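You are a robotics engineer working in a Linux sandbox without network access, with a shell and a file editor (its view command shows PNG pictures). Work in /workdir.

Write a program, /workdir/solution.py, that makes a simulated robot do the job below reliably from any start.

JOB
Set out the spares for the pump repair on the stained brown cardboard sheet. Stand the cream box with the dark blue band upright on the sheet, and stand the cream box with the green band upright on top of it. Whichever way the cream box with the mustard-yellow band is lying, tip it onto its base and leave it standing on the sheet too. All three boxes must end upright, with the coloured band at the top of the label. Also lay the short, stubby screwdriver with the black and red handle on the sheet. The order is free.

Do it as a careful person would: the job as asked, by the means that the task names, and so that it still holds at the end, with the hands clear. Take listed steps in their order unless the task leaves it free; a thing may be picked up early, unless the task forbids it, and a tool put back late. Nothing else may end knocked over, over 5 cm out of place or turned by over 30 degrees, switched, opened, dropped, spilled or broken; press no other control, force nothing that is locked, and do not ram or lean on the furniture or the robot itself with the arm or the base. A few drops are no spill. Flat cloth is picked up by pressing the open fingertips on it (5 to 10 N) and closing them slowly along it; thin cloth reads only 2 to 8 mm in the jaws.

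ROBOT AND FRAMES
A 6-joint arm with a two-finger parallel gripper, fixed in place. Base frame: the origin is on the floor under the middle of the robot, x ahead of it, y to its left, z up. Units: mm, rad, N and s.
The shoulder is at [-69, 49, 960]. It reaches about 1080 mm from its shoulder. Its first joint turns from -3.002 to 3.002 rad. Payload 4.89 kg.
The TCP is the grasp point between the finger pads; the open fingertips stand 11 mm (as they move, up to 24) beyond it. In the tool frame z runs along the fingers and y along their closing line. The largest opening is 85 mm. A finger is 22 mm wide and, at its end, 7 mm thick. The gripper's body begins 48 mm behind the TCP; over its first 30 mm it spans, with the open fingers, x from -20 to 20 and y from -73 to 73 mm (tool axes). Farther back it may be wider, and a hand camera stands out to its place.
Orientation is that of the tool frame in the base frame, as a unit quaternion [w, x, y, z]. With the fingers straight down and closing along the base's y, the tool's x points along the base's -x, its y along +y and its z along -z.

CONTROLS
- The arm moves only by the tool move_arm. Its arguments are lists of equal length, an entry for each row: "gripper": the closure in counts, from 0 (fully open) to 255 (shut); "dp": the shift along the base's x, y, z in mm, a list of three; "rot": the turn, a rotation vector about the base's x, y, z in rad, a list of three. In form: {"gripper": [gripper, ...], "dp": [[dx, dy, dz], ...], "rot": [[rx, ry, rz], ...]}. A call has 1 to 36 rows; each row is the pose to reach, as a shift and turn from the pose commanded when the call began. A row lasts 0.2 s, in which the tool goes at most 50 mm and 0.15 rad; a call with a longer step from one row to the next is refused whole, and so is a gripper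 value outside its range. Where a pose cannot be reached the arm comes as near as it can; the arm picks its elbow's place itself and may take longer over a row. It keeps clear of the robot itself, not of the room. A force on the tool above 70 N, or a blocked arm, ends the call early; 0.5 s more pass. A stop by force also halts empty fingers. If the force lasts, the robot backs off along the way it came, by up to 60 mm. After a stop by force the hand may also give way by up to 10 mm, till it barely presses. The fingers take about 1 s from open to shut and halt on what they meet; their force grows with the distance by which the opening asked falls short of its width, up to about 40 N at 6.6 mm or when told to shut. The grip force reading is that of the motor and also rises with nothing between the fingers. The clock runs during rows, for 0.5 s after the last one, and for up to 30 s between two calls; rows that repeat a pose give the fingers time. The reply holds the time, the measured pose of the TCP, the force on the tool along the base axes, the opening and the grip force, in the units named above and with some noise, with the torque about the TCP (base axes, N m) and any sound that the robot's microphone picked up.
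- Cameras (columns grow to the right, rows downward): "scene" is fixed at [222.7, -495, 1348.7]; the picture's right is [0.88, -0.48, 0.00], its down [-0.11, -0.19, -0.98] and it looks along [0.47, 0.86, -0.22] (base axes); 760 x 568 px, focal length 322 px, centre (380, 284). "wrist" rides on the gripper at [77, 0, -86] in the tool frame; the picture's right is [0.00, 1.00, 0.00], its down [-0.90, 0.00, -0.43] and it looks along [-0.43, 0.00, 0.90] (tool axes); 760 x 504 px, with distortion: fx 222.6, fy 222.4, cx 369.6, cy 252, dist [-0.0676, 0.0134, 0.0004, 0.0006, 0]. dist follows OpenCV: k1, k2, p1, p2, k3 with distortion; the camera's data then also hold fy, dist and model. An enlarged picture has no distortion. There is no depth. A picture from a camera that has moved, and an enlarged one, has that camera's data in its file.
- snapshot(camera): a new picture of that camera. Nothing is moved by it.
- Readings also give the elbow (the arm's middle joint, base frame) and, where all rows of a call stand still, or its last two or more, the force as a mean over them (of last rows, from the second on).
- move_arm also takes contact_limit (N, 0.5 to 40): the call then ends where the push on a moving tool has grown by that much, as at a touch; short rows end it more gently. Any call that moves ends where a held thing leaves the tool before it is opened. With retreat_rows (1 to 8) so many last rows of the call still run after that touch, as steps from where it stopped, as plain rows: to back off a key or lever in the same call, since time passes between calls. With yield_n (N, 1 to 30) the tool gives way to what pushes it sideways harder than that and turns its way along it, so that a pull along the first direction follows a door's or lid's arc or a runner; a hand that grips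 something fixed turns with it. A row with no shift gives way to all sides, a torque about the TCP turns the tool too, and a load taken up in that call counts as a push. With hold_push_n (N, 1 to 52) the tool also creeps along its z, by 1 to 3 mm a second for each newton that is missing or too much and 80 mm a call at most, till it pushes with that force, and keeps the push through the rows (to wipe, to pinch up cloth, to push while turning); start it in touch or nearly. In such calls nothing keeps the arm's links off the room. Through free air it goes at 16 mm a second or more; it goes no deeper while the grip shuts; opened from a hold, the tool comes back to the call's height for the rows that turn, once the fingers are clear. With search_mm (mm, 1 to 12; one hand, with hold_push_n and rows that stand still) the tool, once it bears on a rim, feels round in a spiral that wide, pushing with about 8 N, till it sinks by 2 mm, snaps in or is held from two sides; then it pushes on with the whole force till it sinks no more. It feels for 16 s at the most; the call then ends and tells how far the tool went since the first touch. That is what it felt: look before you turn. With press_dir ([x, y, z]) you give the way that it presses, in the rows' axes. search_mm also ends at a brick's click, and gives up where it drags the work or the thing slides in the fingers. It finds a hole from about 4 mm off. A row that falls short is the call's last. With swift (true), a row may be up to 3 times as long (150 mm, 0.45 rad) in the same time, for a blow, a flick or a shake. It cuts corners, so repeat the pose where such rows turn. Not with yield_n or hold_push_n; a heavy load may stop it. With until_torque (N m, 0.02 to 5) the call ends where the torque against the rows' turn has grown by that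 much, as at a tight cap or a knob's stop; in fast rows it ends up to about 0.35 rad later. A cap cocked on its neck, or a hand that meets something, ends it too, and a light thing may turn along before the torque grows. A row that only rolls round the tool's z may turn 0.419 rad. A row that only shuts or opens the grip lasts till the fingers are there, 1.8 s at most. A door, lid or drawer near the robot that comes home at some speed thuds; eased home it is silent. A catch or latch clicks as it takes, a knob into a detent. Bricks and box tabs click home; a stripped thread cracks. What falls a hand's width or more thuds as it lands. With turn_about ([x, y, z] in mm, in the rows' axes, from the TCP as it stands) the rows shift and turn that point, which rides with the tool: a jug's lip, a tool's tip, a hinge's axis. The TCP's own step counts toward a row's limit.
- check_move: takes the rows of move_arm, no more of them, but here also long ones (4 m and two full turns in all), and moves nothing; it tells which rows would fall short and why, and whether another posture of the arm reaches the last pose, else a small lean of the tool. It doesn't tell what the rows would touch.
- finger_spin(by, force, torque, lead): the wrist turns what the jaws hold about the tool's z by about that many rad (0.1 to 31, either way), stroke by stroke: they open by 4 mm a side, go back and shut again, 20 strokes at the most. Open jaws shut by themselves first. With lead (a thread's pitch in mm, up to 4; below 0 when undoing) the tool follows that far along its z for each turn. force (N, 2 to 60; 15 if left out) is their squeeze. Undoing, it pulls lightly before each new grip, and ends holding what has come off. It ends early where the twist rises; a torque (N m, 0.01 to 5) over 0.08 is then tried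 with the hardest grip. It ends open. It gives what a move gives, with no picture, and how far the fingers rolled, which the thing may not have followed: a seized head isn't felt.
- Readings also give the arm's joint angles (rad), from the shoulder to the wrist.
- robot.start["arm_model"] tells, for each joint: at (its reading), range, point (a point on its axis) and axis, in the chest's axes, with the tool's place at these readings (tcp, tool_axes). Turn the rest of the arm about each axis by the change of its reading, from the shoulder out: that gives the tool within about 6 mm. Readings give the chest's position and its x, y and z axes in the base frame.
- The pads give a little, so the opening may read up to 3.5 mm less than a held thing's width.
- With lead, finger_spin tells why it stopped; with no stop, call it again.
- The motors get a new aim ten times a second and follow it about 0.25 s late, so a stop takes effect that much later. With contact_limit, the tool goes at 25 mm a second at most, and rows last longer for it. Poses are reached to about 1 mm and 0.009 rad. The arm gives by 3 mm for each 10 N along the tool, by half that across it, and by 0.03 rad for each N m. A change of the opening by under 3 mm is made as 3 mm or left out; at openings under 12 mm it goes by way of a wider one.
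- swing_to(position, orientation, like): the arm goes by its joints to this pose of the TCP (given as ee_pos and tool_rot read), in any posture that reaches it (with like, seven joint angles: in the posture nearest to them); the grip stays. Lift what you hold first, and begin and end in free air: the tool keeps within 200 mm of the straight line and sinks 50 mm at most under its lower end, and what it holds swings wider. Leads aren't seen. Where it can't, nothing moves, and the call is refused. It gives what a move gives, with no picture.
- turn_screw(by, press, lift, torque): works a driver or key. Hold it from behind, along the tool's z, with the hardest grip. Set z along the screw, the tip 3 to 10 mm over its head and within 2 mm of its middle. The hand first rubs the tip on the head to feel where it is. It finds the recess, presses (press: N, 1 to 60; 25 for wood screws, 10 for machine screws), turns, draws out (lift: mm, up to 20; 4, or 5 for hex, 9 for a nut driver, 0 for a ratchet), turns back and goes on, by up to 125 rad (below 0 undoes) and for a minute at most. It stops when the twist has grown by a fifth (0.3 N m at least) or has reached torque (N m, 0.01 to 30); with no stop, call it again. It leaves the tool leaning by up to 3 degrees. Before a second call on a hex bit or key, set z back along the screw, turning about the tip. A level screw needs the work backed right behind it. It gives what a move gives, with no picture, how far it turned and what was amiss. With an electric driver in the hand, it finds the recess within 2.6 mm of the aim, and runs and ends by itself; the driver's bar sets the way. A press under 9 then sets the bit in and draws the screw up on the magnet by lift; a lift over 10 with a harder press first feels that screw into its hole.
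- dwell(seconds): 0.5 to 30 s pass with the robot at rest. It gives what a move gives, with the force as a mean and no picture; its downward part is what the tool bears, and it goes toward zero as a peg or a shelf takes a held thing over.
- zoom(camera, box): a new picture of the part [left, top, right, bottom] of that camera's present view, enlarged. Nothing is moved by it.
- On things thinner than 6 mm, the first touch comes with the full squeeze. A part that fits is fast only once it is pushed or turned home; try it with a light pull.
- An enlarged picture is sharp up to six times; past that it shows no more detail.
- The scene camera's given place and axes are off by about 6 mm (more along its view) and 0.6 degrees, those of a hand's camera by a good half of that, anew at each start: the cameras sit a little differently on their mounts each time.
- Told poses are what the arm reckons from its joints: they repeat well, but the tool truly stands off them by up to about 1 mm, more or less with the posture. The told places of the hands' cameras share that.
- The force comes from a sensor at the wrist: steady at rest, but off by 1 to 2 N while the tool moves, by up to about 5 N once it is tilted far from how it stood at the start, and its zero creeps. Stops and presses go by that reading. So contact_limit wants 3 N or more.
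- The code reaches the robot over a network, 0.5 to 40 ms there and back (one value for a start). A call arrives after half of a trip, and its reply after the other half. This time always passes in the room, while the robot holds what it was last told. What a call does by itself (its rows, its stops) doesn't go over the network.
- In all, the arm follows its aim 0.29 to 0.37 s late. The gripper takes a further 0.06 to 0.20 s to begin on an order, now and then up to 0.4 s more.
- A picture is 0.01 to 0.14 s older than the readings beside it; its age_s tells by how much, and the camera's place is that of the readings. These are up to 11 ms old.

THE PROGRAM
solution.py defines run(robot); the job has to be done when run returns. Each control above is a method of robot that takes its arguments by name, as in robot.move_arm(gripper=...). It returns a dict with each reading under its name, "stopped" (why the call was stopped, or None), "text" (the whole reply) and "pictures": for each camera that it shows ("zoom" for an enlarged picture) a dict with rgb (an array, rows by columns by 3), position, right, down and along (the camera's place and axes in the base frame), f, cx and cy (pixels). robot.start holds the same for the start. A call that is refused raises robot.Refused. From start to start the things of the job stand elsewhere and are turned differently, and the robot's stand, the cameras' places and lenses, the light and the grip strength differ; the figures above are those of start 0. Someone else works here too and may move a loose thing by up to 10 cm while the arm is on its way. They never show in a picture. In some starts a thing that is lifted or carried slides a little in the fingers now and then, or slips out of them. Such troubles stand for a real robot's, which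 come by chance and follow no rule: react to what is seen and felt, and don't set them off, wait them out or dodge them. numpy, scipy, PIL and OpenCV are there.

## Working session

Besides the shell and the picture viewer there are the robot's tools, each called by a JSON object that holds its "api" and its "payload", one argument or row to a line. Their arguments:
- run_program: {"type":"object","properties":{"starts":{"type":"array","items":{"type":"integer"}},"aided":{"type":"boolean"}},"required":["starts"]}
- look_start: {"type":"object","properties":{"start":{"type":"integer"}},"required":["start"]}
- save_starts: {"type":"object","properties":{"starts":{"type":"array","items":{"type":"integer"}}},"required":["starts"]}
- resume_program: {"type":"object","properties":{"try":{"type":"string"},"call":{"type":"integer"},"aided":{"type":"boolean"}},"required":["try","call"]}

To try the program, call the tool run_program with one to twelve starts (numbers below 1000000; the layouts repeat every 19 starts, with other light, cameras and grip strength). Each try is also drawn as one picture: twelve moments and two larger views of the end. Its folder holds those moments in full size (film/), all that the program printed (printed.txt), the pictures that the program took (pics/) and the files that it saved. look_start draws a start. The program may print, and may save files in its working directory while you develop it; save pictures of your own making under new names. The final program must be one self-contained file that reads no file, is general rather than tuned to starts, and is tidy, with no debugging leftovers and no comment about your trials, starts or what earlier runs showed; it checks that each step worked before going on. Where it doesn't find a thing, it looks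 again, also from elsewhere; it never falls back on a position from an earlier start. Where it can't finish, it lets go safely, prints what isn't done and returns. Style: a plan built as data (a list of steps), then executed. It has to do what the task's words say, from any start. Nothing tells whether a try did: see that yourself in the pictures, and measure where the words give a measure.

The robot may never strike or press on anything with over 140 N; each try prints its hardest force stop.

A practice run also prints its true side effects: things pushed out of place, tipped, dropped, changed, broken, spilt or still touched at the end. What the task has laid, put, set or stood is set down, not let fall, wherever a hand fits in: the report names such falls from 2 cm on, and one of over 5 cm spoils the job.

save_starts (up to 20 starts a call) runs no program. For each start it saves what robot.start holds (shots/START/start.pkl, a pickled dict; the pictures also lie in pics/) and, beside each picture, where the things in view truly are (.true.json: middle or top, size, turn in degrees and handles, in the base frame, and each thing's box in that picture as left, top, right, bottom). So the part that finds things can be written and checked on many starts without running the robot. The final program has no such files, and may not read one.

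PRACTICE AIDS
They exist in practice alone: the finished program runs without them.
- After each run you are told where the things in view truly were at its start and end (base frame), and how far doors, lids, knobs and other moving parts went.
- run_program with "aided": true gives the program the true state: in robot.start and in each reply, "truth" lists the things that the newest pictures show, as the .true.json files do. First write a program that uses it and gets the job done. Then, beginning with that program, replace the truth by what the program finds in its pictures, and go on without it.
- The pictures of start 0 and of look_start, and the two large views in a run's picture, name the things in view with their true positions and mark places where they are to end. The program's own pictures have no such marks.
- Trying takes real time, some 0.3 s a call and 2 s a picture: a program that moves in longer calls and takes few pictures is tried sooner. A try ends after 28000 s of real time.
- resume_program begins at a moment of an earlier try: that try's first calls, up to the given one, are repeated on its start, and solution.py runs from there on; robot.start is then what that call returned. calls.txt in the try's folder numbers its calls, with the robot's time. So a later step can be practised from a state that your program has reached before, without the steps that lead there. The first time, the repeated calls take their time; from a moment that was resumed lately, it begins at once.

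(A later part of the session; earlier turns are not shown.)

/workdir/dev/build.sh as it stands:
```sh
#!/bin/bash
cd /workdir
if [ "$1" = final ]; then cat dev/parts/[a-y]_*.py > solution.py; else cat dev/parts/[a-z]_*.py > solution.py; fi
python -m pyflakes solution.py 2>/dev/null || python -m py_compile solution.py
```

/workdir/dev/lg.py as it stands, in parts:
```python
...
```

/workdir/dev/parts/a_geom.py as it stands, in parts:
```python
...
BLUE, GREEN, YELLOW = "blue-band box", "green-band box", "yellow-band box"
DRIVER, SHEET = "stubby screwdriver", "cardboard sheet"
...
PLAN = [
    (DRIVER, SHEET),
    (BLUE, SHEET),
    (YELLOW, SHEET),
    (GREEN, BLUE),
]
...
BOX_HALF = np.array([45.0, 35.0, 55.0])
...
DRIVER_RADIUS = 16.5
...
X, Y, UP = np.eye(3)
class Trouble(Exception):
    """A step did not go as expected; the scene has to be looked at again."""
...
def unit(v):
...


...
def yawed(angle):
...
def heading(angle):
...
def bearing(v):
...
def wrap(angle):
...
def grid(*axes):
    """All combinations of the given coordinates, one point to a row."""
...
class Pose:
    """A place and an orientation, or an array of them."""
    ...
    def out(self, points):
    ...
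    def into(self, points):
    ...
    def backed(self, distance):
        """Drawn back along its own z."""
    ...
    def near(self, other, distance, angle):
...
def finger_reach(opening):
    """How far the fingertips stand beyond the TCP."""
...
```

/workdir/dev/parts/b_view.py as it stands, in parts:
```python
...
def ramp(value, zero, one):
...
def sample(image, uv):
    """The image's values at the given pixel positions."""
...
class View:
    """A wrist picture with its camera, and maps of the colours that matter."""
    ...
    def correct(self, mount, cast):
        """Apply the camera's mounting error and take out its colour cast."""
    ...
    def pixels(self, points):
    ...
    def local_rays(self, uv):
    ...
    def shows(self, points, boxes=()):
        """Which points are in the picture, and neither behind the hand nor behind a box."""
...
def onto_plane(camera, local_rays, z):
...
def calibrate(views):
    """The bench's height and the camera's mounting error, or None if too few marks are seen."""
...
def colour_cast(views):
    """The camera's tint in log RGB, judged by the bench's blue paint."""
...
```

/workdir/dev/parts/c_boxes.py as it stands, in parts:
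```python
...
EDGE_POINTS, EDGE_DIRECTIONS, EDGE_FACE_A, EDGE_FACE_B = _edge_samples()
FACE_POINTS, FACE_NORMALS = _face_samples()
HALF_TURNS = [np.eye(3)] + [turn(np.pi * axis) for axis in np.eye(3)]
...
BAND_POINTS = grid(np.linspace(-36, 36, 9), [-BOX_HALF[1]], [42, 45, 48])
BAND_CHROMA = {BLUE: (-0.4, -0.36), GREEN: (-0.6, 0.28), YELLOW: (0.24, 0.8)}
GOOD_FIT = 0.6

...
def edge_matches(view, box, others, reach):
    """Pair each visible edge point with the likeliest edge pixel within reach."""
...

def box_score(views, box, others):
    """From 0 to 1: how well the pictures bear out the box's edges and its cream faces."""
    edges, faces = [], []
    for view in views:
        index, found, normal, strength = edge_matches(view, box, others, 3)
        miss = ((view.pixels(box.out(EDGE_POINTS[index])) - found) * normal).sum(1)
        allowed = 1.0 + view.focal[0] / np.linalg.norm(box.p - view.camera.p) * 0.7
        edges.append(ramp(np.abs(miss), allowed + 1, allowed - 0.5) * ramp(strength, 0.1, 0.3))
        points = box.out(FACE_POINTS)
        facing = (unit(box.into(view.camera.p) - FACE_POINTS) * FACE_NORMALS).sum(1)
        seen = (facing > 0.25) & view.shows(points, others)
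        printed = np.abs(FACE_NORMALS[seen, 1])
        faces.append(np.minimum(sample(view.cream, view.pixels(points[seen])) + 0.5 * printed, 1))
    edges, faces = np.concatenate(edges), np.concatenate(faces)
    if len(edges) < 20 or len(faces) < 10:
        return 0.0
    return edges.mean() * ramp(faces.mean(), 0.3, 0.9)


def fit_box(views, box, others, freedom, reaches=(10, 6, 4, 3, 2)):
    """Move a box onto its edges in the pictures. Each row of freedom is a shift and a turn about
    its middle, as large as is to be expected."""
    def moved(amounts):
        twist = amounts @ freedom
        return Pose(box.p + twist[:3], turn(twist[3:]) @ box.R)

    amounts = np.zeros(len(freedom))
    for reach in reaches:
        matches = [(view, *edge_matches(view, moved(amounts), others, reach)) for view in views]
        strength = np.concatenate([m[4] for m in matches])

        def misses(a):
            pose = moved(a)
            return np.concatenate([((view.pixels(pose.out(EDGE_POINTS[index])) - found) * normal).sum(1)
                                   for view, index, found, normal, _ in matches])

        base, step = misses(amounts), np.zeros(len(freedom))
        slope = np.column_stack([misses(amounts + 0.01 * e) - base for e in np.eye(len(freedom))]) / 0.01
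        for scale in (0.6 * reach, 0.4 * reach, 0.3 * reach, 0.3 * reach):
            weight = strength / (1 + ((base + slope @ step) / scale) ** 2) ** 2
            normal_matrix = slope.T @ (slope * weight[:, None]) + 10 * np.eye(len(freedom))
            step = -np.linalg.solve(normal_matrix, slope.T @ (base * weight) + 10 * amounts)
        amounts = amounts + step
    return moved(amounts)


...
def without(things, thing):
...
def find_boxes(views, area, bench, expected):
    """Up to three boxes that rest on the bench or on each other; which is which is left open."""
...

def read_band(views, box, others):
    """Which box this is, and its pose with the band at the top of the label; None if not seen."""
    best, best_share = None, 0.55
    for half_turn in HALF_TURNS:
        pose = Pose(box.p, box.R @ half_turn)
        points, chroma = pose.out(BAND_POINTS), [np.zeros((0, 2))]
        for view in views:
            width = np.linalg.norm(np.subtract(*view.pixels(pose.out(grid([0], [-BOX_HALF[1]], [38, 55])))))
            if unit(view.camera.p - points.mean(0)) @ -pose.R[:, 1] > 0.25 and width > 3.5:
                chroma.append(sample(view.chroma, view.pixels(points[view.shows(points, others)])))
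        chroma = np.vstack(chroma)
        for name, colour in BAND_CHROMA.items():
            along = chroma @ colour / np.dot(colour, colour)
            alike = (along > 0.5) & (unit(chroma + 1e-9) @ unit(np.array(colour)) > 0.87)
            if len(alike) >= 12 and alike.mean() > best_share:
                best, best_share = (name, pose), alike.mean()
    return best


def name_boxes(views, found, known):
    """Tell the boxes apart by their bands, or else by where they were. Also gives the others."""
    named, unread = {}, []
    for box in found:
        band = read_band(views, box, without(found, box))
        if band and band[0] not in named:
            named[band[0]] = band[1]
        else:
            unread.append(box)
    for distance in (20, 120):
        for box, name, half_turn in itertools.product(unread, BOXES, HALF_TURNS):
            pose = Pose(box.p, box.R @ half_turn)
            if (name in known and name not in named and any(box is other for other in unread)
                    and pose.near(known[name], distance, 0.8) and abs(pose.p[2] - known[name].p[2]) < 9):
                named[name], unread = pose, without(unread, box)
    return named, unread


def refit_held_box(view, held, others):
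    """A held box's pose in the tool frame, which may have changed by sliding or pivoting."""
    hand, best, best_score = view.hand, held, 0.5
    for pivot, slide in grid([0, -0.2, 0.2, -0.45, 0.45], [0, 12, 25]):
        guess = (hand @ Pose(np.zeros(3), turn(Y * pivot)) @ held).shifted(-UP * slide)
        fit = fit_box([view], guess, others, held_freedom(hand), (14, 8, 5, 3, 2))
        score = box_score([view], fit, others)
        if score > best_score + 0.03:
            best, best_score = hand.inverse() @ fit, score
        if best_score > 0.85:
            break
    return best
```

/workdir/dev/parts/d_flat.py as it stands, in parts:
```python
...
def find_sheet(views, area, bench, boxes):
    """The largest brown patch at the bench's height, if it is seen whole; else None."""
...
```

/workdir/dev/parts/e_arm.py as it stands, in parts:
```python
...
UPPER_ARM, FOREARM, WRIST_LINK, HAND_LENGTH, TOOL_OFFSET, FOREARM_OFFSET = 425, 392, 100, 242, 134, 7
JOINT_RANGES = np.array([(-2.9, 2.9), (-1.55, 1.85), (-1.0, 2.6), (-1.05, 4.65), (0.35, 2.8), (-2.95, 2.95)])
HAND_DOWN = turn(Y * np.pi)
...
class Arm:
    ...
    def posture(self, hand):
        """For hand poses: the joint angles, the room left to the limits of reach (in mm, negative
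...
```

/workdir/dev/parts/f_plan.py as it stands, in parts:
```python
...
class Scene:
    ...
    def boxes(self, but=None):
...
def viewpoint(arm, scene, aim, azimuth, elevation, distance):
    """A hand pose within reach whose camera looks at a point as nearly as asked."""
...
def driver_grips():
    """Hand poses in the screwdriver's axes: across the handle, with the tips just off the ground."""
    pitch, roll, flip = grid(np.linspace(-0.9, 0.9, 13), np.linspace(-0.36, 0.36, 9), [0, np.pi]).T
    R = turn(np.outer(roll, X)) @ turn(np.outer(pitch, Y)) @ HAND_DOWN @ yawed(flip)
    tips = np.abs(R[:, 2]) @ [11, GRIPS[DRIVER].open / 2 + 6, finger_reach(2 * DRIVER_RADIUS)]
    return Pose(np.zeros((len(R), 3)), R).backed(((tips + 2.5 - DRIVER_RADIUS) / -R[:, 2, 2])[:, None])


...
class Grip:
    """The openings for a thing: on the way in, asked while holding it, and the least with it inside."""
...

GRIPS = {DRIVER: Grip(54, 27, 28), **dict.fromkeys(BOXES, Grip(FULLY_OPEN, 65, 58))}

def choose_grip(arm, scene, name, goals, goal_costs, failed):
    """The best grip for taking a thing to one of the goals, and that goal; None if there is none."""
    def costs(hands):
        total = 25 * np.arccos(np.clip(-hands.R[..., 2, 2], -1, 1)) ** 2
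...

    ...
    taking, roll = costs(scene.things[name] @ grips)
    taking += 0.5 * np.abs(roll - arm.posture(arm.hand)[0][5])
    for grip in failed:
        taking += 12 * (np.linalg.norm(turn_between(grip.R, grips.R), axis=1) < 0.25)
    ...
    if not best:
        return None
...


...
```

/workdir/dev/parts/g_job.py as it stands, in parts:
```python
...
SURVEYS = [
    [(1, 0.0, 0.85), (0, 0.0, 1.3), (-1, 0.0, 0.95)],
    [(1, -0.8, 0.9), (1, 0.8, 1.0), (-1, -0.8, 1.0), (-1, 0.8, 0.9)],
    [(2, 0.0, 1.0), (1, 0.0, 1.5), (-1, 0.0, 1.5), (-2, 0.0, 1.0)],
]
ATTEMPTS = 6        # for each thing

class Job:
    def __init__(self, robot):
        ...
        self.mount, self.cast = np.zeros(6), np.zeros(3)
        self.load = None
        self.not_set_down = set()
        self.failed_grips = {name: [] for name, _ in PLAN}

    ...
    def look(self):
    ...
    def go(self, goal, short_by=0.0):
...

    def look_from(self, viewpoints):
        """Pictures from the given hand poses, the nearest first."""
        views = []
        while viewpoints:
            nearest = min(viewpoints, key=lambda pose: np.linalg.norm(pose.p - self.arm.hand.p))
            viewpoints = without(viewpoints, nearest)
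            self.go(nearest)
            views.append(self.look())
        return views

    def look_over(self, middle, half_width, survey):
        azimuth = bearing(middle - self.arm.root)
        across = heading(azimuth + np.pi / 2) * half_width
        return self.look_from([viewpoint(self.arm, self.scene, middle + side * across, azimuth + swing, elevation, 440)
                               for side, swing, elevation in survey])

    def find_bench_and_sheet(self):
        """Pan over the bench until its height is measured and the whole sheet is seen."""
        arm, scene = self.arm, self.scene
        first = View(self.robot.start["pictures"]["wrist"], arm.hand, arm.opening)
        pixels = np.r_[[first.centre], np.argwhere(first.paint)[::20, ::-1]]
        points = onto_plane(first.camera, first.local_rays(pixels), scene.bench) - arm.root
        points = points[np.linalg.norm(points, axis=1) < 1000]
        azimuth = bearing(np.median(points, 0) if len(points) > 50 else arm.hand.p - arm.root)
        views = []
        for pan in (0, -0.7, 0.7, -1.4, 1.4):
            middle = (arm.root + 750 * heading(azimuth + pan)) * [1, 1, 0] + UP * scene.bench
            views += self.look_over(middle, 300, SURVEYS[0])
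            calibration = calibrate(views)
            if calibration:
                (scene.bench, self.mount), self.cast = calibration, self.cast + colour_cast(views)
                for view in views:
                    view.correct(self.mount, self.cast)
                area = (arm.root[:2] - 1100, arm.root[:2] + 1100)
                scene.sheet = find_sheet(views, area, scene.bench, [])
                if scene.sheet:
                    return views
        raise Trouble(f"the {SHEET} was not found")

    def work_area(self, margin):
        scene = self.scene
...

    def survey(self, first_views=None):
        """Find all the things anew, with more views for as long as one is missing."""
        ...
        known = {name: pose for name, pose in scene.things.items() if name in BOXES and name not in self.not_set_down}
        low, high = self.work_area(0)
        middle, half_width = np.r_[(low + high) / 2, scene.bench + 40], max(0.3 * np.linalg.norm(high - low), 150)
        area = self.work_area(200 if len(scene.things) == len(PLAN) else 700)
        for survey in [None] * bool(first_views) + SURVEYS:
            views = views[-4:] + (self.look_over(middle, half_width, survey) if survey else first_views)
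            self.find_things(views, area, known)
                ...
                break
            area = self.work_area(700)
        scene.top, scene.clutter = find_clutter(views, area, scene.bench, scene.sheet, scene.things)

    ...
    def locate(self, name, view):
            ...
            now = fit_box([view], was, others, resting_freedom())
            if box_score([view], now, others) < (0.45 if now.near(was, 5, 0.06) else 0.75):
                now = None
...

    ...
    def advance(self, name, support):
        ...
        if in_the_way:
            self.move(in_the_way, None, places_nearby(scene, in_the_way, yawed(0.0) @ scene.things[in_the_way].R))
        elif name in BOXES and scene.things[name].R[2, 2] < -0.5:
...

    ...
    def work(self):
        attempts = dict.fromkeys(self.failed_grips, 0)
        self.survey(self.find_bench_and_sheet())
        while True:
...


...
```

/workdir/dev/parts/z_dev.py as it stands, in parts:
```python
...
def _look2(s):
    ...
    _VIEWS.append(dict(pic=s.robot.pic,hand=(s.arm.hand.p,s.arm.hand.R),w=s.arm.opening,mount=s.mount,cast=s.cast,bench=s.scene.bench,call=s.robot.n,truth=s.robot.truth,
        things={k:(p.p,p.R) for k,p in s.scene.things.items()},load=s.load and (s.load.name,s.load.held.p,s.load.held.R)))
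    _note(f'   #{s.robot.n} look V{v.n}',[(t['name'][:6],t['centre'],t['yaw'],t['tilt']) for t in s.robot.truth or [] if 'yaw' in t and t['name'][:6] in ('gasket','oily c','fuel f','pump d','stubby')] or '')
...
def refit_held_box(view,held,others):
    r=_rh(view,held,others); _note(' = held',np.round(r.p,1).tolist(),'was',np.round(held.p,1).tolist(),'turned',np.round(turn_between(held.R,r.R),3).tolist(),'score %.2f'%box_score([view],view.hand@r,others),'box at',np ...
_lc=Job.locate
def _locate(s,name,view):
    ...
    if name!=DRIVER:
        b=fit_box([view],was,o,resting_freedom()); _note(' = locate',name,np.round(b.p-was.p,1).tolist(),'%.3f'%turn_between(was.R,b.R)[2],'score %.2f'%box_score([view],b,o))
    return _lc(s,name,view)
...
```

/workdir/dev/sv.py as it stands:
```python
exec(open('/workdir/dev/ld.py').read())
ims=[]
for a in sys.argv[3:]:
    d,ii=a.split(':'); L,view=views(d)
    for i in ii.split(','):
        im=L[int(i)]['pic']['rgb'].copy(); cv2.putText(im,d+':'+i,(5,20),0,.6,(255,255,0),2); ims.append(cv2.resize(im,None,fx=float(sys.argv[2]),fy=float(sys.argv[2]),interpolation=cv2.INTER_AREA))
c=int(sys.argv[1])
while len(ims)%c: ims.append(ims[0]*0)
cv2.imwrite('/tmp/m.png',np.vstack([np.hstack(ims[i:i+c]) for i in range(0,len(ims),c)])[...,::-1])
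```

```bash
cd /workdir && python - <<'EOF'
import re
def sub(f,a,b,n=1):
    p='dev/parts/'+f; s=open(p).read(); assert s.count(a)>=1,(f,a); open(p,'w').write(s.replace(a,b) if n==0 else s.replace(a,b,n))
def between(f,start,end,new):
    p='dev/parts/'+f; s=open(p).read(); i=s.index(start); j=s.index(end,i); open(p,'w').write(s[:i]+new+s[j:])
sub('c_boxes.py','''BAND_CHROMA = {BLUE: (-0.4, -0.36), GREEN: (-0.6, 0.28), YELLOW: (0.24, 0.8)}
''','''LABEL_POINTS = grid(np.linspace(-36, 36, 7), [-BOX_HALF[1]], np.linspace(-44, 22, 5))
BAND_HUES = {BLUE: -2.1, GREEN: 3.0, YELLOW: 1.2}       # the angle of a band's tint against its label
''')
between('c_boxes.py','def box_score','def fit_box','''def edge_support(view, box, others):
    """From 0 to 1, for each of the box's visible edge points: whether the picture has an edge there."""
    index, found, normal, strength = edge_matches(view, box, others, 3)
    miss = ((view.pixels(box.out(EDGE_POINTS[index])) - found) * normal).sum(1)
    allowed = 1.0 + view.focal[0] / np.linalg.norm(box.p - view.camera.p) * 0.7
    return ramp(np.abs(miss), allowed + 1, allowed - 0.5) * ramp(strength, 0.1, 0.3)


def edge_score(view, box, others):
    """How well a close view bears out a box. Colour is left out: the hand's shadow changes it."""
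    support = edge_support(view, box, others)
    return support.sum() / max(len(support), 16)


def box_score(views, box, others):
    """From 0 to 1: how well the pictures bear out the box's edges and its cream faces."""
    edges, faces = np.concatenate([edge_support(view, box, others) for view in views]), []
    for view in views:
        points = box.out(FACE_POINTS)
        facing = (unit(box.into(view.camera.p) - FACE_POINTS) * FACE_NORMALS).sum(1)
        seen = (facing > 0.25) & view.shows(points, others)
        printed = np.abs(FACE_NORMALS[seen, 1])
        faces.extend(np.minimum(sample(view.cream, view.pixels(points[seen])) + 0.5 * printed, 1))
    if len(edges) < 20 or len(faces) < 10:
        return 0.0
    return edges.mean() * ramp(np.mean(faces), 0.3, 0.9)


''')
between('c_boxes.py','def read_band','def name_boxes','''def read_band(views, box, others):
    """Which box this is, and its pose with the band at the top of the label; None if not seen."""
    best, best_match = None, 0.17
    for half_turn in HALF_TURNS:
        pose, tints, weights = Pose(box.p, box.R @ half_turn), [], []
        for view in views:
            band, label = (sample(view.chroma, view.pixels(points[view.shows(points, others)]))
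                           for points in (pose.out(BAND_POINTS), pose.out(LABEL_POINTS)))
            rims = pose.out(grid([0], [-BOX_HALF[1]], [38, 55]))
            width = np.linalg.norm(np.subtract(*view.pixels(rims)))
            if unit(rims[0] - view.camera.p) @ pose.R[:, 1] > 0.2 and width > 3.5 and min(len(band), len(label)) >= 8:
                tints.append(np.median(band, 0) - np.median(label, 0))
                weights.append(width ** 2)
        tint = np.average(tints, 0, weights) if tints else np.zeros(2)
        for name, hue in BAND_HUES.items():
            match = np.linalg.norm(tint) * ramp(abs(wrap(bearing(tint) - hue)), 0.7, 0.3)
            if match > best_match:
                best, best_match = (name, pose), match
    return best


''')
sub('c_boxes.py','score = box_score([view], fit, others)\n        if score > best_score + 0.03','score = edge_score(view, fit, others)\n        if score > best_score + 0.03')
sub('c_boxes.py','hand, best, best_score = view.hand, held, 0.5','hand, best, best_score = view.hand, held, 0.6')
sub('e_arm.py','(-1.55, 1.85)','(-0.15, 1.85)')
sub('f_plan.py','''    tips = np.abs(R[:, 2]) @ [11, GRIPS[DRIVER].open / 2 + 6, finger_reach(2 * DRIVER_RADIUS)]
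    return Pose(np.zeros((len(R), 3)), R).backed(((tips + 2.5 - DRIVER_RADIUS) / -R[:, 2, 2])[:, None])
''','''    tips = np.max([np.abs(R[:, 2]) @ [11, opening / 2 + 6, finger_reach(opening)]
                   for opening in (GRIPS[DRIVER].open, 2 * DRIVER_RADIUS)], 0)
    return Pose(np.zeros((len(R), 3)), R).backed(((tips + 2 - DRIVER_RADIUS) / -R[:, 2, 2])[:, None])
''')
sub('f_plan.py','Grip(54, 27, 28)','Grip(52, 30, 25)')
sub('f_plan.py','''    taking += 0.5 * np.abs(roll - arm.posture(arm.hand)[0][5])
''','''    taking += 0.5 * np.abs(roll - arm.posture(arm.hand)[0][5]) + 60 * grips.R[:, 2, 1] ** 2
''')
between('g_job.py','    def look_from','    def work_area','''    def look_from(self, viewpoints):
        """Pictures from the given hand poses, the nearest first, or from as far as the arm gets."""
        views = []
        while viewpoints:
            nearest = min(viewpoints, key=lambda pose: np.linalg.norm(pose.p - self.arm.hand.p))
            viewpoints = without(viewpoints, nearest)
            try:
                self.go(nearest)
            except Trouble as trouble:
                print(f"Looking from here instead: {trouble}.")
            views.append(self.look())
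        return views

    def look_over(self, survey):
        """A set of views of the sheet and the things."""
        low, high = self.work_area(0)
        middle = np.r_[(low + high) / 2, self.scene.bench + 40]
        azimuth = bearing(middle - self.arm.root)
        across = heading(azimuth + np.pi / 2) * max(0.25 * np.linalg.norm(high - low), 150)
        return self.look_from([viewpoint(self.arm, self.scene, middle + side * across, azimuth + swing, elevation, 440)
                               for side, swing, elevation in survey])

    def measure(self, views):
        """Calibrate on the views and find the sheet in them. Tells whether both worked."""
        scene, calibration = self.scene, calibrate(views)
        if calibration is None:
            return False
        (scene.bench, self.mount), self.cast = calibration, self.cast + colour_cast(views)
        for view in views:
            view.correct(self.mount, self.cast)
        scene.sheet = find_sheet(views, self.whole_area, scene.bench, scene.boxes()) or scene.sheet
        return scene.sheet is not None

    def first_look(self):
        """Pan over the bench from high up until the sheet is seen, then look closer."""
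        arm, scene = self.arm, self.scene
        views = [View(self.robot.start["pictures"]["wrist"], arm.hand, arm.opening)]
        paint = onto_plane(views[0].camera, views[0].local_rays(np.argwhere(views[0].paint)[::20, ::-1]), scene.bench)
        paint = paint[np.linalg.norm(paint - arm.root, axis=1) < 1000]
        azimuth = bearing((np.median(paint, 0) if len(paint) > 50 else arm.hand.p) - arm.root)
        for pan in PANS:
            aim = (arm.root + 600 * heading(azimuth + pan)) * [1, 1, 0] + UP * scene.bench
            views += self.look_from([viewpoint(arm, scene, aim, azimuth + pan, 1.4, 540)])
            if len(views) > 2 and self.measure(views):
                break
        else:
            raise Trouble(f"the {SHEET} was not found")
        scene.things = dict(enumerate(find_boxes(views, self.work_area(600), scene.bench, [])))
        views += self.look_over(SURVEYS[0])
        self.measure(views)
        return views[-5:]

''')
sub('g_job.py','''        low, high = self.work_area(0)
        middle, half_width = np.r_[(low + high) / 2, scene.bench + 40], max(0.3 * np.linalg.norm(high - low), 150)
        area = self.work_area(200 if len(scene.things) == len(PLAN) else 700)''','''        area = self.work_area(200 if len(scene.things) == len(PLAN) else 600)''')
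sub('g_job.py','self.look_over(middle, half_width, survey)','self.look_over(survey)')
sub('g_job.py','area = self.work_area(700)','area = self.work_area(600)')
sub('g_job.py','self.survey(self.find_bench_and_sheet())','self.survey(self.first_look())')
sub('g_job.py','''        self.load = None
        self.not_set_down''','''        self.whole_area = (self.arm.root[:2] - 1100, self.arm.root[:2] + 1100)
        self.load = None
        self.not_set_down''')
sub('g_job.py','ATTEMPTS = 6 ','PANS = (0.0, -0.3, -0.6, -0.9, 0.3, 0.6, 0.9, 1.3, -1.3)\nATTEMPTS = 8 ')
sub('g_job.py','if box_score([view], now, others) < (0.45 if now.near(was, 5, 0.06) else 0.75):','if edge_score(view, now, others) < (0.62 if now.near(was, 5, 0.06) else 0.75):')
sub('g_job.py','yawed(0.0) @ scene.things[in_the_way].R','scene.things[in_the_way].R')
sub('z_dev.py',"box_score([view],view.hand@r,others)","edge_score(view,view.hand@r,others)")
sub('z_dev.py',"box_score([view],b,o)","edge_score(view,b,o)")
sub('z_dev.py',"things={k:(p.p,p.R)","things={k:(p.p,p.R)")
EOF
dev/build.sh; grep -n "local_rays" -A4 dev/parts/b_view.py | head -12
```

```text
61:    def local_rays(self, uv):
62-        ideal = cv2.undistortPointsIter(((uv - self.centre) / self.focal).reshape(-1, 1, 2), np.eye(3),
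63-                                        self.dist, None, None, (cv2.TERM_CRITERIA_COUNT, 30, 0))
64-        return unit(np.c_[ideal.reshape(-1, 2), np.ones(len(uv))])
65-
--
87:def onto_plane(camera, local_rays, z):
88:    rays = local_rays @ camera.R.T
89-    return camera.p + rays * ((z - camera.p[2]) / rays[:, 2:])
90-
91-
92-def shared_marks(views):
```

```bash
cd /workdir && python - <<'EOF'
p='dev/parts/g_job.py'; s=open(p).read()
a=s.index('        views = [View(self.robot.start'); b=s.index('        for pan in PANS')
s=s[:a]+'''        first = View(self.robot.start["pictures"]["wrist"], arm.hand, arm.opening)
        pixels = np.r_[[first.centre], np.argwhere(first.paint)[::20, ::-1]]
        paint = onto_plane(first.camera, first.local_rays(pixels), scene.bench)
        paint = paint[np.linalg.norm(paint - arm.root, axis=1) < 1000]
        azimuth, views = bearing((np.median(paint, 0) if len(paint) > 50 else arm.hand.p) - arm.root), [first]
'''+s[b:]
open(p,'w').write(s)
EOF
dev/build.sh
```

```text
(no output)
```

{"api": "run_program", "payload": {
  "starts": [1,2,3],
  "aided": true
}}

```text
start 1: the program ran to its end; ended at 364 s after 172 calls; force stops 0; side effects: none; picture: runs/009_start1/film.png
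truly, at the start (base frame, mm): gasket set box middle [273.0, 576.0, 925.0], turned -45.0 degrees; oily cardboard sheet middle [539.0, 176.0, 764.0], turned -45.0 degrees; fuel filter box middle [261.0, 587.0, 815.0], turned -45.0 degrees; pump diaphragm box middle [344.0, 505.0, 805.0], turned -47.0 degrees; stubby screwdriver middle [734.0, 442.0, 776.0], turned 26.0 degrees
truly, at the end (base frame, mm): gasket set box middle [530.0, 111.0, 821.0], turned -80.0 degrees; oily cardboard sheet middle [539.0, 176.0, 764.0], turned -45.0 degrees; fuel filter box middle [530.0, 110.0, 932.0], turned -80.0 degrees; pump diaphragm box middle [507.0, 256.0, 820.0], turned -62.0 degrees; stubby screwdriver middle [436.0, 194.0, 781.0], turned 121.0 degrees
truly, parts that move: oily pump rocker arm turns from 0 (shut) to 13 (open) degrees: -0 at the start, -0 to -0 on the way, -0 at the end; oily pump priming lever turns from 0 (shut) to 16 (open) degrees: -0 at the start, -0 to -0 on the way, -0 at the end
Looking again: the arm stopped short: stopped in row 10: the held thing left the tool; the commanded pose is now the measured one.
Looking again: the green-band box is no longer where it was.
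All the spares are set out.

start 2: the program ran to its end; ended at 351 s after 182 calls; force stops 0; side effects: none; picture: runs/009_start2/film.png
truly, at the start (base frame, mm): gasket set box middle [414.0, 576.0, 925.0], turned -45.0 degrees; oily cardboard sheet middle [681.0, 176.0, 764.0], turned -45.0 degrees; fuel filter box middle [403.0, 587.0, 815.0], turned -45.0 degrees; pump diaphragm box middle [485.0, 505.0, 805.0], turned -47.0 degrees; stubby screwdriver middle [609.0, 445.0, 776.0], turned 68.0 degrees
truly, at the end (base frame, mm): gasket set box middle [660.0, 111.0, 821.0], turned -60.0 degrees; oily cardboard sheet middle [681.0, 176.0, 764.0], turned -45.0 degrees; fuel filter box middle [660.0, 110.0, 931.0], turned -60.0 degrees; pump diaphragm box middle [588.0, 223.0, 820.0], turned -60.0 degrees; stubby screwdriver middle [618.0, 445.0, 776.0], turned 67.0 degrees
truly, parts that move: oily pump priming lever turns from 0 (shut) to 16 (open) degrees: -0 at the start, -0 to -0 on the way, -0 at the end
Looking again: the stubby screwdriver is not between the fingers.
Looking again: the arm stopped short: stopped in row 5: the held thing left the tool; the commanded pose is now the measured one.
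Looking again: the stubby screwdriver is not between the fingers.
Looking again: the stubby screwdriver is not between the fingers.
Looking again: the stubby screwdriver is not between the fingers.
Looking again: the stubby screwdriver is not between the fingers.
Looking again: the stubby screwdriver is not between the fingers.
Looking again: the stubby screwdriver is not between the fingers.
Not done: the stubby screwdriver is not set out on the cardboard sheet.

start 3: the program ran to its end; ended at 216 s after 109 calls; force stops 0; side effects: none; picture: runs/009_start3/film.png
truly, at the start (base frame, mm): gasket set box middle [414.0, 646.0, 925.0], turned -45.0 degrees; oily cardboard sheet middle [681.0, 247.0, 764.0], turned -45.0 degrees; fuel filter box middle [403.0, 658.0, 815.0], turned -45.0 degrees; pump diaphragm box middle [485.0, 576.0, 805.0], turned -47.0 degrees; stubby screwdriver middle [664.0, 678.0, 776.0], turned 40.0 degrees
truly, at the end (base frame, mm): gasket set box middle [660.0, 180.0, 821.0], turned -60.0 degrees; oily cardboard sheet middle [680.0, 247.0, 764.0], turned -45.0 degrees; fuel filter box middle [659.0, 181.0, 931.0], turned -64.0 degrees; pump diaphragm box middle [589.0, 292.0, 820.0], turned -60.0 degrees
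truly, parts that move: oily pump rocker arm turns from 0 (shut) to 13 (open) degrees: -0 at the start, -0 to -0 on the way, -0 at the end; oily pump priming lever turns from 0 (shut) to 16 (open) degrees: -0 at the start, -0 to -0 on the way, -0 at the end
All the spares are set out.
```

```bash
cd /workdir && python dev/lg.py 009_start2 0 45 | cut -c1-210
```

```text
 = route to ([161.3,599.3,1220.5] x[-0.17,-0.97,-0.15] z[0.03,0.15,-0.99]) reach -25 gap 450 height 329..382
   #1 t=4.4 rows=18 p=[161.1,599.5,1220.1] F=[0,-0.5,0.6] w=85.2/0.0 q7=-0.23
   #2 look V0 [('gasket',[414,576,925],-45,0),('oily c',[681,176,764],-45,1),('fuel f',[403,587,815],-45,0),('pump d',[485,505,805],-47,90),('stubby',[609,445,776],68,0)]
 = route to ([333.9,542.5,1220.5] x[-0.45,-0.88,-0.15] z[0.07,0.13,-0.99]) reach 60 gap 450 height 328..329
   #3 t=6.7 rows=8 p=[334,542.4,1220.7] F=[-0.4,0,0.3] w=85.2/0.0 q7=-0.234
   #4 look V1 
 = calibrate [762.62,[-2.747,3.085,0.733,-0,0.002,-0.004]]
 = route to ([482,437.3,1223] x[-0.69,-0.71,-0.15] z[0.1,0.11,-0.99]) reach 60 gap 450 height 326..329
   #5 t=10.2 rows=8 p=[482.4,436.8,1223.2] F=[-0.3,0.3,1.1] w=85.2/0.0 q7=-0.239
   #6 look V2 
 = calibrate [747.80,[-1.038,-4.921,13.731,-0.002,0.002,-0.005]]
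 = find_boxes [V?,V0,V1,V2] [([486,506,796],0.93),([414,576,915],0.88),([402,588,804],0.83)]
 = route to ([573.1,280.9,1150] x[-0.85,-0.47,-0.23] z[0.2,0.11,-0.97]) reach 41 gap 245 height 265..343
   #7 t=16.9 rows=8 p=[572.9,280.8,1149.8] F=[0.1,0.3,1] w=85.2/0.1 q7=-0.246
   #8 look V3 
 = route to ([615.3,89.7,1079.4] x[-0.68,-0.57,-0.45] z[0.35,0.29,-0.89]) reach 21 gap 288 height 193..265
   #9 t=19.6 rows=8 p=[615.5,89.9,1079.9] F=[1.2,0.9,1.6] w=85.2/0.1 q7=-0.899
   #10 look V4 
 = route to ([418.1,396.4,1006.3] x[-0.66,-0.36,-0.65] z[0.57,0.31,-0.76]) reach 8 gap 83 height 125..194
   #11 t=23.2 rows=12 p=[417.7,397.3,1005.3] F=[2.2,-0.2,2.2] w=85.2/0.1 q7=0.098
   #12 look V5 
 = calibrate [759.21,[-1.738,0.272,4.695,-0.001,0.001,-0.004]]
> survey [[V1,V2,V3,V4,V5]]
 = find_boxes [V1,V2,V3,V4,V5] [([486,504,806],0.93),([415,575,924],0.89),([404,586,813],0.75)]
 = name_boxes [{yellow: ([485.5,503.6,805.6] x[-0,-0,-1] z[0.68,-0.74,-0]),blue: ([414.5,575.2,923.6] x[0.72,-0.69,-0] z[0,-0,1]),green: ([403.6,586.5,813.3] x[0.72,-0.7,0] z[-0,-0,1])},[]]
 = find_driver ([599.4,421.2,778.2] x[0.37,0.93,0] z[0,0,1])
 = track_sheet ([0,0,0] x[1,0,0] z[0,0,1])
> advance [stubby screwdriver,cardboard sheet]
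> take [stubby screwdriver,[<220 poses>,<arr>]]
 = choose_grip [([-0,0,8] x[-1,0,-0] z[0,0,-1]),([699.8,199.9,780.7] x[-0.5,0.87,0] z[0,0,1])]
 = route to ([599.4,421.2,858.7] x[-0.37,-0.93,-0] z[0,0,-1]) reach 29 gap 34 height 89..232
   #13 t=38.1 rows=14 p=[599.6,420.9,858.9] F=[-0.4,0.1,0.6] w=52.4/0.1 q7=-0.721
   #14 look V6 
 = find_driver ([599.7,420.3,775.7] x[0.39,0.92,0] z[0,0,1])
   #15 t=39.2 rows=2 p=[599.2,419.7,839.3] F=[-0.2,0.1,0.3] w=52.4/0.1 q7=-0.712
   #16 t=42.2 rows=12 cl=5 p=[600.1,420.7,783.7] F=[-0.2,-0.3,0.8] w=52.4/0.0 q7=-0.703
   #17 look V7 
 = find_driver ([593.9,422.5,775.7] x[-0.08,1,0] z[0,0,1])
> free_hand []
> let_go []
   #18 t=44.0 rows=5 p=[600,420.8,858.6] F=[-0.3,-0.5,0.1] w=52.4/0.1 q7=-0.703
> survey []
 = route to ([419.4,395.6,1017.7] x[-0.67,-0.36,-0.65] z[0.57,0.31,-0.76]) reach 24 gap 45 height 80..238
   #19 t=47.8 rows=13 p=[419.1,395.3,1017.5] F=[2.3,1.3,2.5] w=85.2/0.0 q7=0.087
   #20 look V8 
 = route to ([573.9,280.3,1161.4] x[-0.85,-0.47,-0.23] z[0.2,0.11,-0.97]) reach 10 gap 84 height 244..385
   #21 t=50.9 rows=9 p=[574.2,280.3,1161.6] F=[-0.7,0.4,0.9] w=85.2/0.0 q7=-0.25
   #22 look V9 
 = route to ([615.6,89.4,1090.8] x[-0.68,-0.57,-0.45] z[0.35,0.29,-0.89]) reach 20 gap 289 height 313..385
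   #23 t=53.8 rows=8 p=[616,89.2,1090.8] F=[0,0,1.8] w=85.2/0.0 q7=-0.888
   #24 look V10 
 = find_boxes [V8,V9,V10] [([485,504,806],0.92),([414,576,923],0.86),([404,586,813],0.74)]
 = name_boxes [{yellow: ([485.1,503.6,805.5] x[-0,0,-1] z[0.67,-0.74,-0]),blue: ([414.3,575.9,922.9] x[0.72,-0.7,-0] z[0,-0,1]),green: ([403.9,585.7,813.4] x[0.72,-0.7,0] z[-0,-0,1])},[]]
 = find_driver ([599.3,420.5,778.2] x[0.39,0.92,0] z[0,0,1])
 = track_sheet ([0,0,0] x[1,0,0] z[0,0,1])
> advance [stubby screwdriver,cardboard sheet]
> take [stubby screwdriver,[<220 poses>,<arr>]]
 = choose_grip [([-0,0,8] x[-1,0,-0] z[0,0,-1]),([699.8,199.9,780.7] x[-0.5,0.87,0] z[0,0,1])]
 = route to ([599.3,420.5,858.7] x[-0.39,-0.92,-0] z[0,0,-1]) reach 20 gap 34 height 89..313
   #25 t=60.9 rows=13 p=[599.2,421.1,858.3] F=[-0.3,-0.3,0.6] w=52.4/0.1 q7=-0.702
   #26 look V11 
 = find_driver ([599.5,420.3,775.7] x[0.39,0.92,0] z[0,0,1])
   #27 t=62.0 rows=2 p=[599.7,420,838.9] F=[-0.2,-0.1,0.3] w=52.4/0.1 q7=-0.703
   #28 t=65.0 rows=12 cl=5 p=[599.4,420.4,784.2] F=[0.4,-0.3,0.9] w=52.4/0.0 q7=-0.712
   #29 look V12 
 = find_driver ([600,420.9,775.7] x[0.37,0.93,0] z[0,0,1])
   #30 t=66.9 rows=3 p=[599.1,420.3,784.2] F=[-0.3,-0.3,0.3] w=35.3/15.5 q7=-0.71
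   #31 t=68.3 rows=4 p=[599,420.1,821.9] F=[-0.3,-0.3,-1] w=35.3/14.9 q7=-0.71
> set_down [cardboard sheet,([1740,1300,16.5] x[-0.5,0.87,0] z[0,0,1])]
> carry [cardboard sheet,([1740,1300,16.5] x[-0.5,0.87,0] z[0,0,1])]
   #32 look V13 [('stubby',[609,445,814],68,1)]
 = track_sheet ([0.1,7.2,0] x[1,0,0] z[0,0,1])
 = route to ([699.8,199.9,826.7] x[0.5,-0.87,-0] z[-0,0,-1]) reach 151 gap 44 height 37..41
   #33 t=70.8 rows=8 p=[631,354.7,829] F=[-0.2,1.6,0] w=28.5/0.1 q7=-1.087 ['stopped in row 5: the held thing left the tool; the commanded pose is ']
> free_hand []
> let_go []
   #34 t=72.4 rows=3 p=[631.1,354.5,829.1] F=[-0.2,0.8,-0.1] w=51.5/0.1 q7=-1.087
   #35 t=74.2 rows=6 p=[630.7,354.5,904.6] F=[-0.9,0.1,-0.3] w=51.5/0.1 q7=-1.087
> survey []
 = route to ([419.7,395.1,1017.7] x[-0.67,-0.36,-0.65] z[0.57,0.31,-0.76]) reach 23 gap 88 height 120..238
   #36 t=78.3 rows=14 p=[420.3,394.9,1017.2] F=[1.4,0.5,3.6] w=85.2/0.0 q7=0.089
   #37 look V14 [('stubby',[618,445,776],67,0)]
 = route to ([574.1,279.9,1161.4] x[-0.85,-0.47,-0.23] z[0.2,0.11,-0.97]) reach 10 gap 85 height 244..385
   #38 t=81.4 rows=9 p=[573.5,278.9,1161.4] F=[0.2,0.6,1.4] w=85.2/0.1 q7=-0.255
   #39 look V15 
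 = route to ([615.6,89.2,1090.8] x[-0.68,-0.57,-0.45] z[0.35,0.29,-0.89]) reach 19 gap 290 height 313..385
   #40 t=84.3 rows=8 p=[615.9,90.1,1091.3] F=[1.1,0.6,1.9] w=85.2/0.1 q7=-0.89
   #41 look V16 
 = find_boxes [V14,V15,V16] [([485,504,805],0.91),([414,576,923],0.85),([404,587,812],0.75)]
 = name_boxes [{yellow: ([485,504.2,805.1] x[-0,0,-1] z[0.67,-0.74,-0]),blue: ([414,576.3,922.7] x[0.72,-0.7,-0] z[0,-0,1]),green: ([403.6,587.4,812.2] x[0.72,-0.7,-0] z[-0,-0,1])},[]]
 = find_driver ([608.3,420.7,778.2] x[0.41,0.91,0] z[0,0,1])
 = track_sheet ([0,0,0] x[1,0,0] z[0,0,1])
> advance [stubby screwdriver,cardboard sheet]
> take [stubby screwdriver,[<220 poses>,<arr>]]
 = choose_grip [([-0,0,8] x[-1,0,-0] z[0,0,-1]),([699.8,199.9,780.7] x[-0.5,0.87,0] z[0,0,1])]
 = route to ([608.3,420.7,858.7] x[-0.41,-0.91,-0] z[0,0,-1]) reach 21 gap 40 height 89..314
   #42 t=91.7 rows=13 p=[608.1,420.8,858.3] F=[-0.5,-0.1,0.9] w=52.4/0.1 q7=-0.688
   #43 look V17 
 = find_driver ([608.7,420.2,775.7] x[0.39,0.92,0] z[0,0,1])
   #44 t=92.8 rows=2 p=[608.9,419.9,839] F=[-0.8,0.3,0.6] w=52.4/0.1 q7=-0.709
   #45 t=95.8 rows=12 cl=5 p=[608.9,419.9,783.3] F=[-0.4,0.1,0.8] w=52.4/0.2 q7=-0.709
```

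View /workdir/runs/009_start3/film.png

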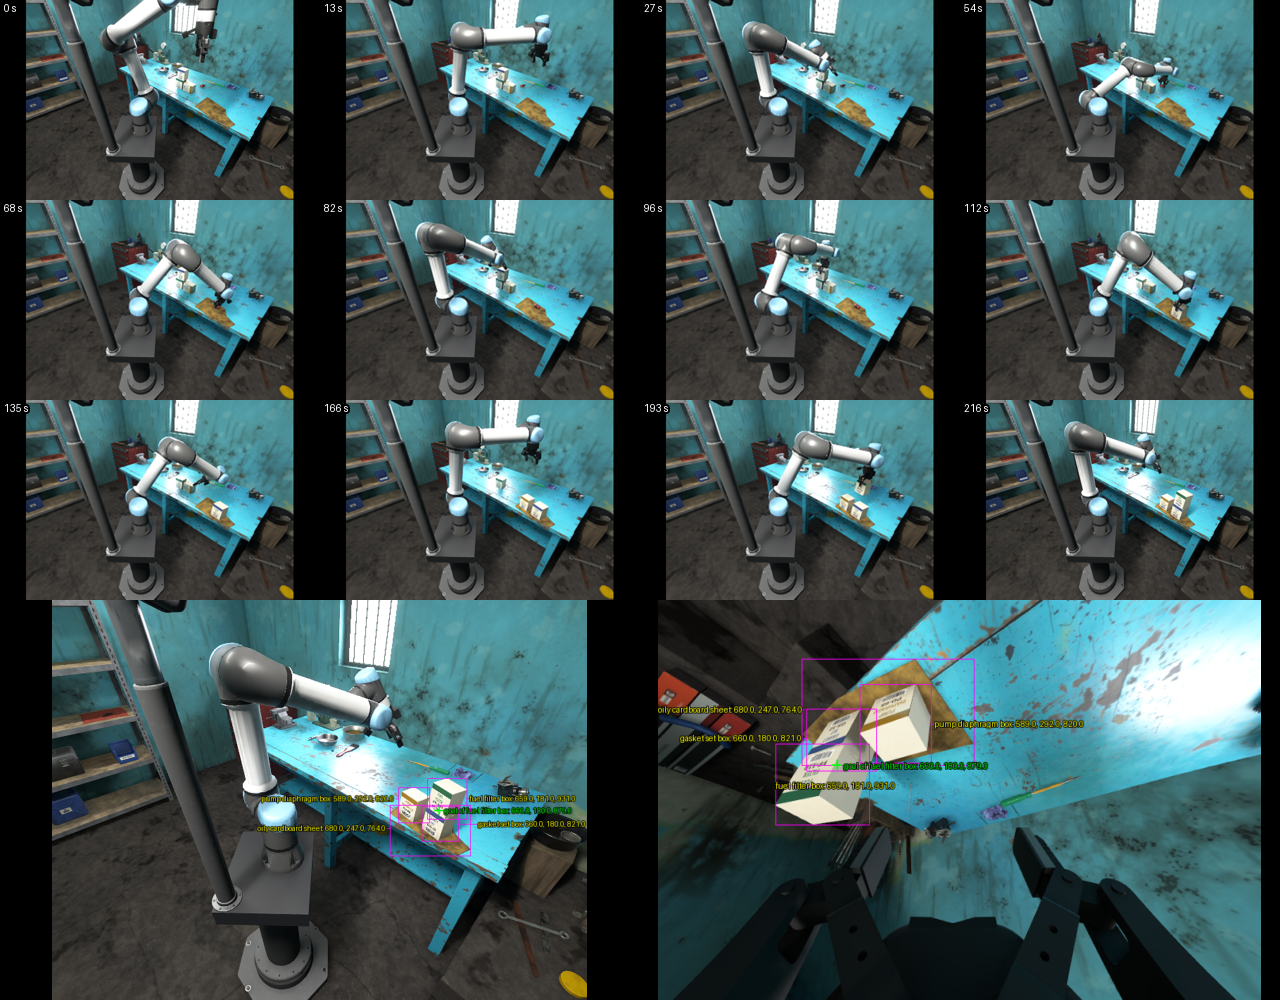

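```bash
cd /workdir && python dev/sv.py 3 0.66 009_start2:6,7,12,13,17,18,5,8,10; grep -h -c "left the tool" runs/005_start*/calls.txt runs/005_start*/printed.txt | tr '\n' ' '; echo; python dev/lg.py 009_start1 0 500 'left the|> adv|locate green|look V.*\[' | cut -c1-200; head -c 600 runs/005_start1/calls.txt
```

```text
0 0 0 0 0 0 0 0 0 0 0 0 1 0 0 0 0 1 0 0 0 0 0 0 
   #2 look V0 [('gasket',[273,576,925],-45,0),('oily c',[539,176,764],-45,1),('fuel f',[261,587,815],-45,0),('pump d',[344,505,805],-47,90),('stubby',[734,442,776],26,0)]
> advance [stubby screwdriver,cardboard sheet]
   #48 look V22 [('stubby',[734,441,815],27,0)]
   #50 look V23 [('stubby',[542,292,820],88,1)]
   #52 look V24 [('stubby',[436,195,819],121,1)]
   #55 look V25 [('stubby',[436,194,782],121,1)]
   #59 look V26 [('stubby',[435,194,782],121,1)]
> advance [blue,cardboard sheet]
   #87 look V39 [('gasket',[273,577,963],-44,0)]
   #89 look V40 [('gasket',[501,228,893],-71,0)]
   #91 look V41 [('gasket',[530,111,861],-80,1)]
   #94 look V42 [('gasket',[530,111,822],-80,1)]
> advance [yellow,cardboard sheet]
   #110 look V48 [('pump d',[344,506,842],-14,90)]
   #111 t=243.9 rows=10 p=[435.3,390.5,911.6] F=[-1.5,0.6,0] w=64.3/0.1 q7=1.307 ['stopped in row 10: the held thing left the tool; the commanded pose is']
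   #115 look V49 [('pump d',[406,401,805],44,90)]
> advance [yellow,cardboard sheet]
   #127 look V54 [('pump d',[407,403,843],-52,90)]
   #129 look V55 [('pump d',[509,251,862],-60,1)]
   #132 look V56 [('pump d',[508,256,821],-62,0)]
   #136 look V57 [('pump d',[507,256,820],-62,1),('stubby',[436,194,781],121,1)]
> advance [green,blue]
   #142 look V60 [('fuel f',[218,536,815],-44,0)]
 = locate green [-0.5,3.3,0] 0.015 score 0.30
   #145 look V61 [('fuel f',[202,516,815],-44,0)]
> advance [green,blue]
 = locate green [0.8,-1.5,-0] 0.003 score 0.94
 = locate green [-0.4,-0.9,-0] -0.001 score 0.87
   #157 look V66 [('fuel f',[201,515,852],-43,0)]
   #159 look V67 [('fuel f',[454,216,971],-77,0)]
   #161 look V68 [('fuel f',[529,111,973],-80,0)]
   #164 look V69 [('gasket',[530,111,821],-80,1),('fuel f',[530,110,932],-80,0)]
   #168 look V70 [('fuel f',[530,110,932],-80,1)]
1 2.4 s move_arm
2 2.5 s snapshot
3 5.1 s move_arm
4 5.2 s snapshot
5 10.4 s move_arm
6 10.5 s snapshot
7 11.3 s move_arm
8 14.5 s move_arm
9 15.4 s move_arm
10 15.4 s snapshot
11 18.4 s move_arm
12 20.5 s move_arm
13 21.4 s move_arm
14 21.4 s snapshot
15 22.5 s move_arm
16 23.4 s move_arm
17 23.4 s snapshot
18 24.2 s move_arm
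19 27.5 s move_arm
20 28.4 s move_arm
21 28.4 s snapshot
22 29.9 s move_arm
23 31.5 s move_arm
24 32.4 s move_arm
25 32.4 s snapshot
26 33.7 s move_arm
27 34.5 s move_arm
28 35.6 s move_arm
29 35.6 s snapshot
30 37.1 s move_arm
31 39.5 s move_arm
32 41.2 s move_arm
33 41
```

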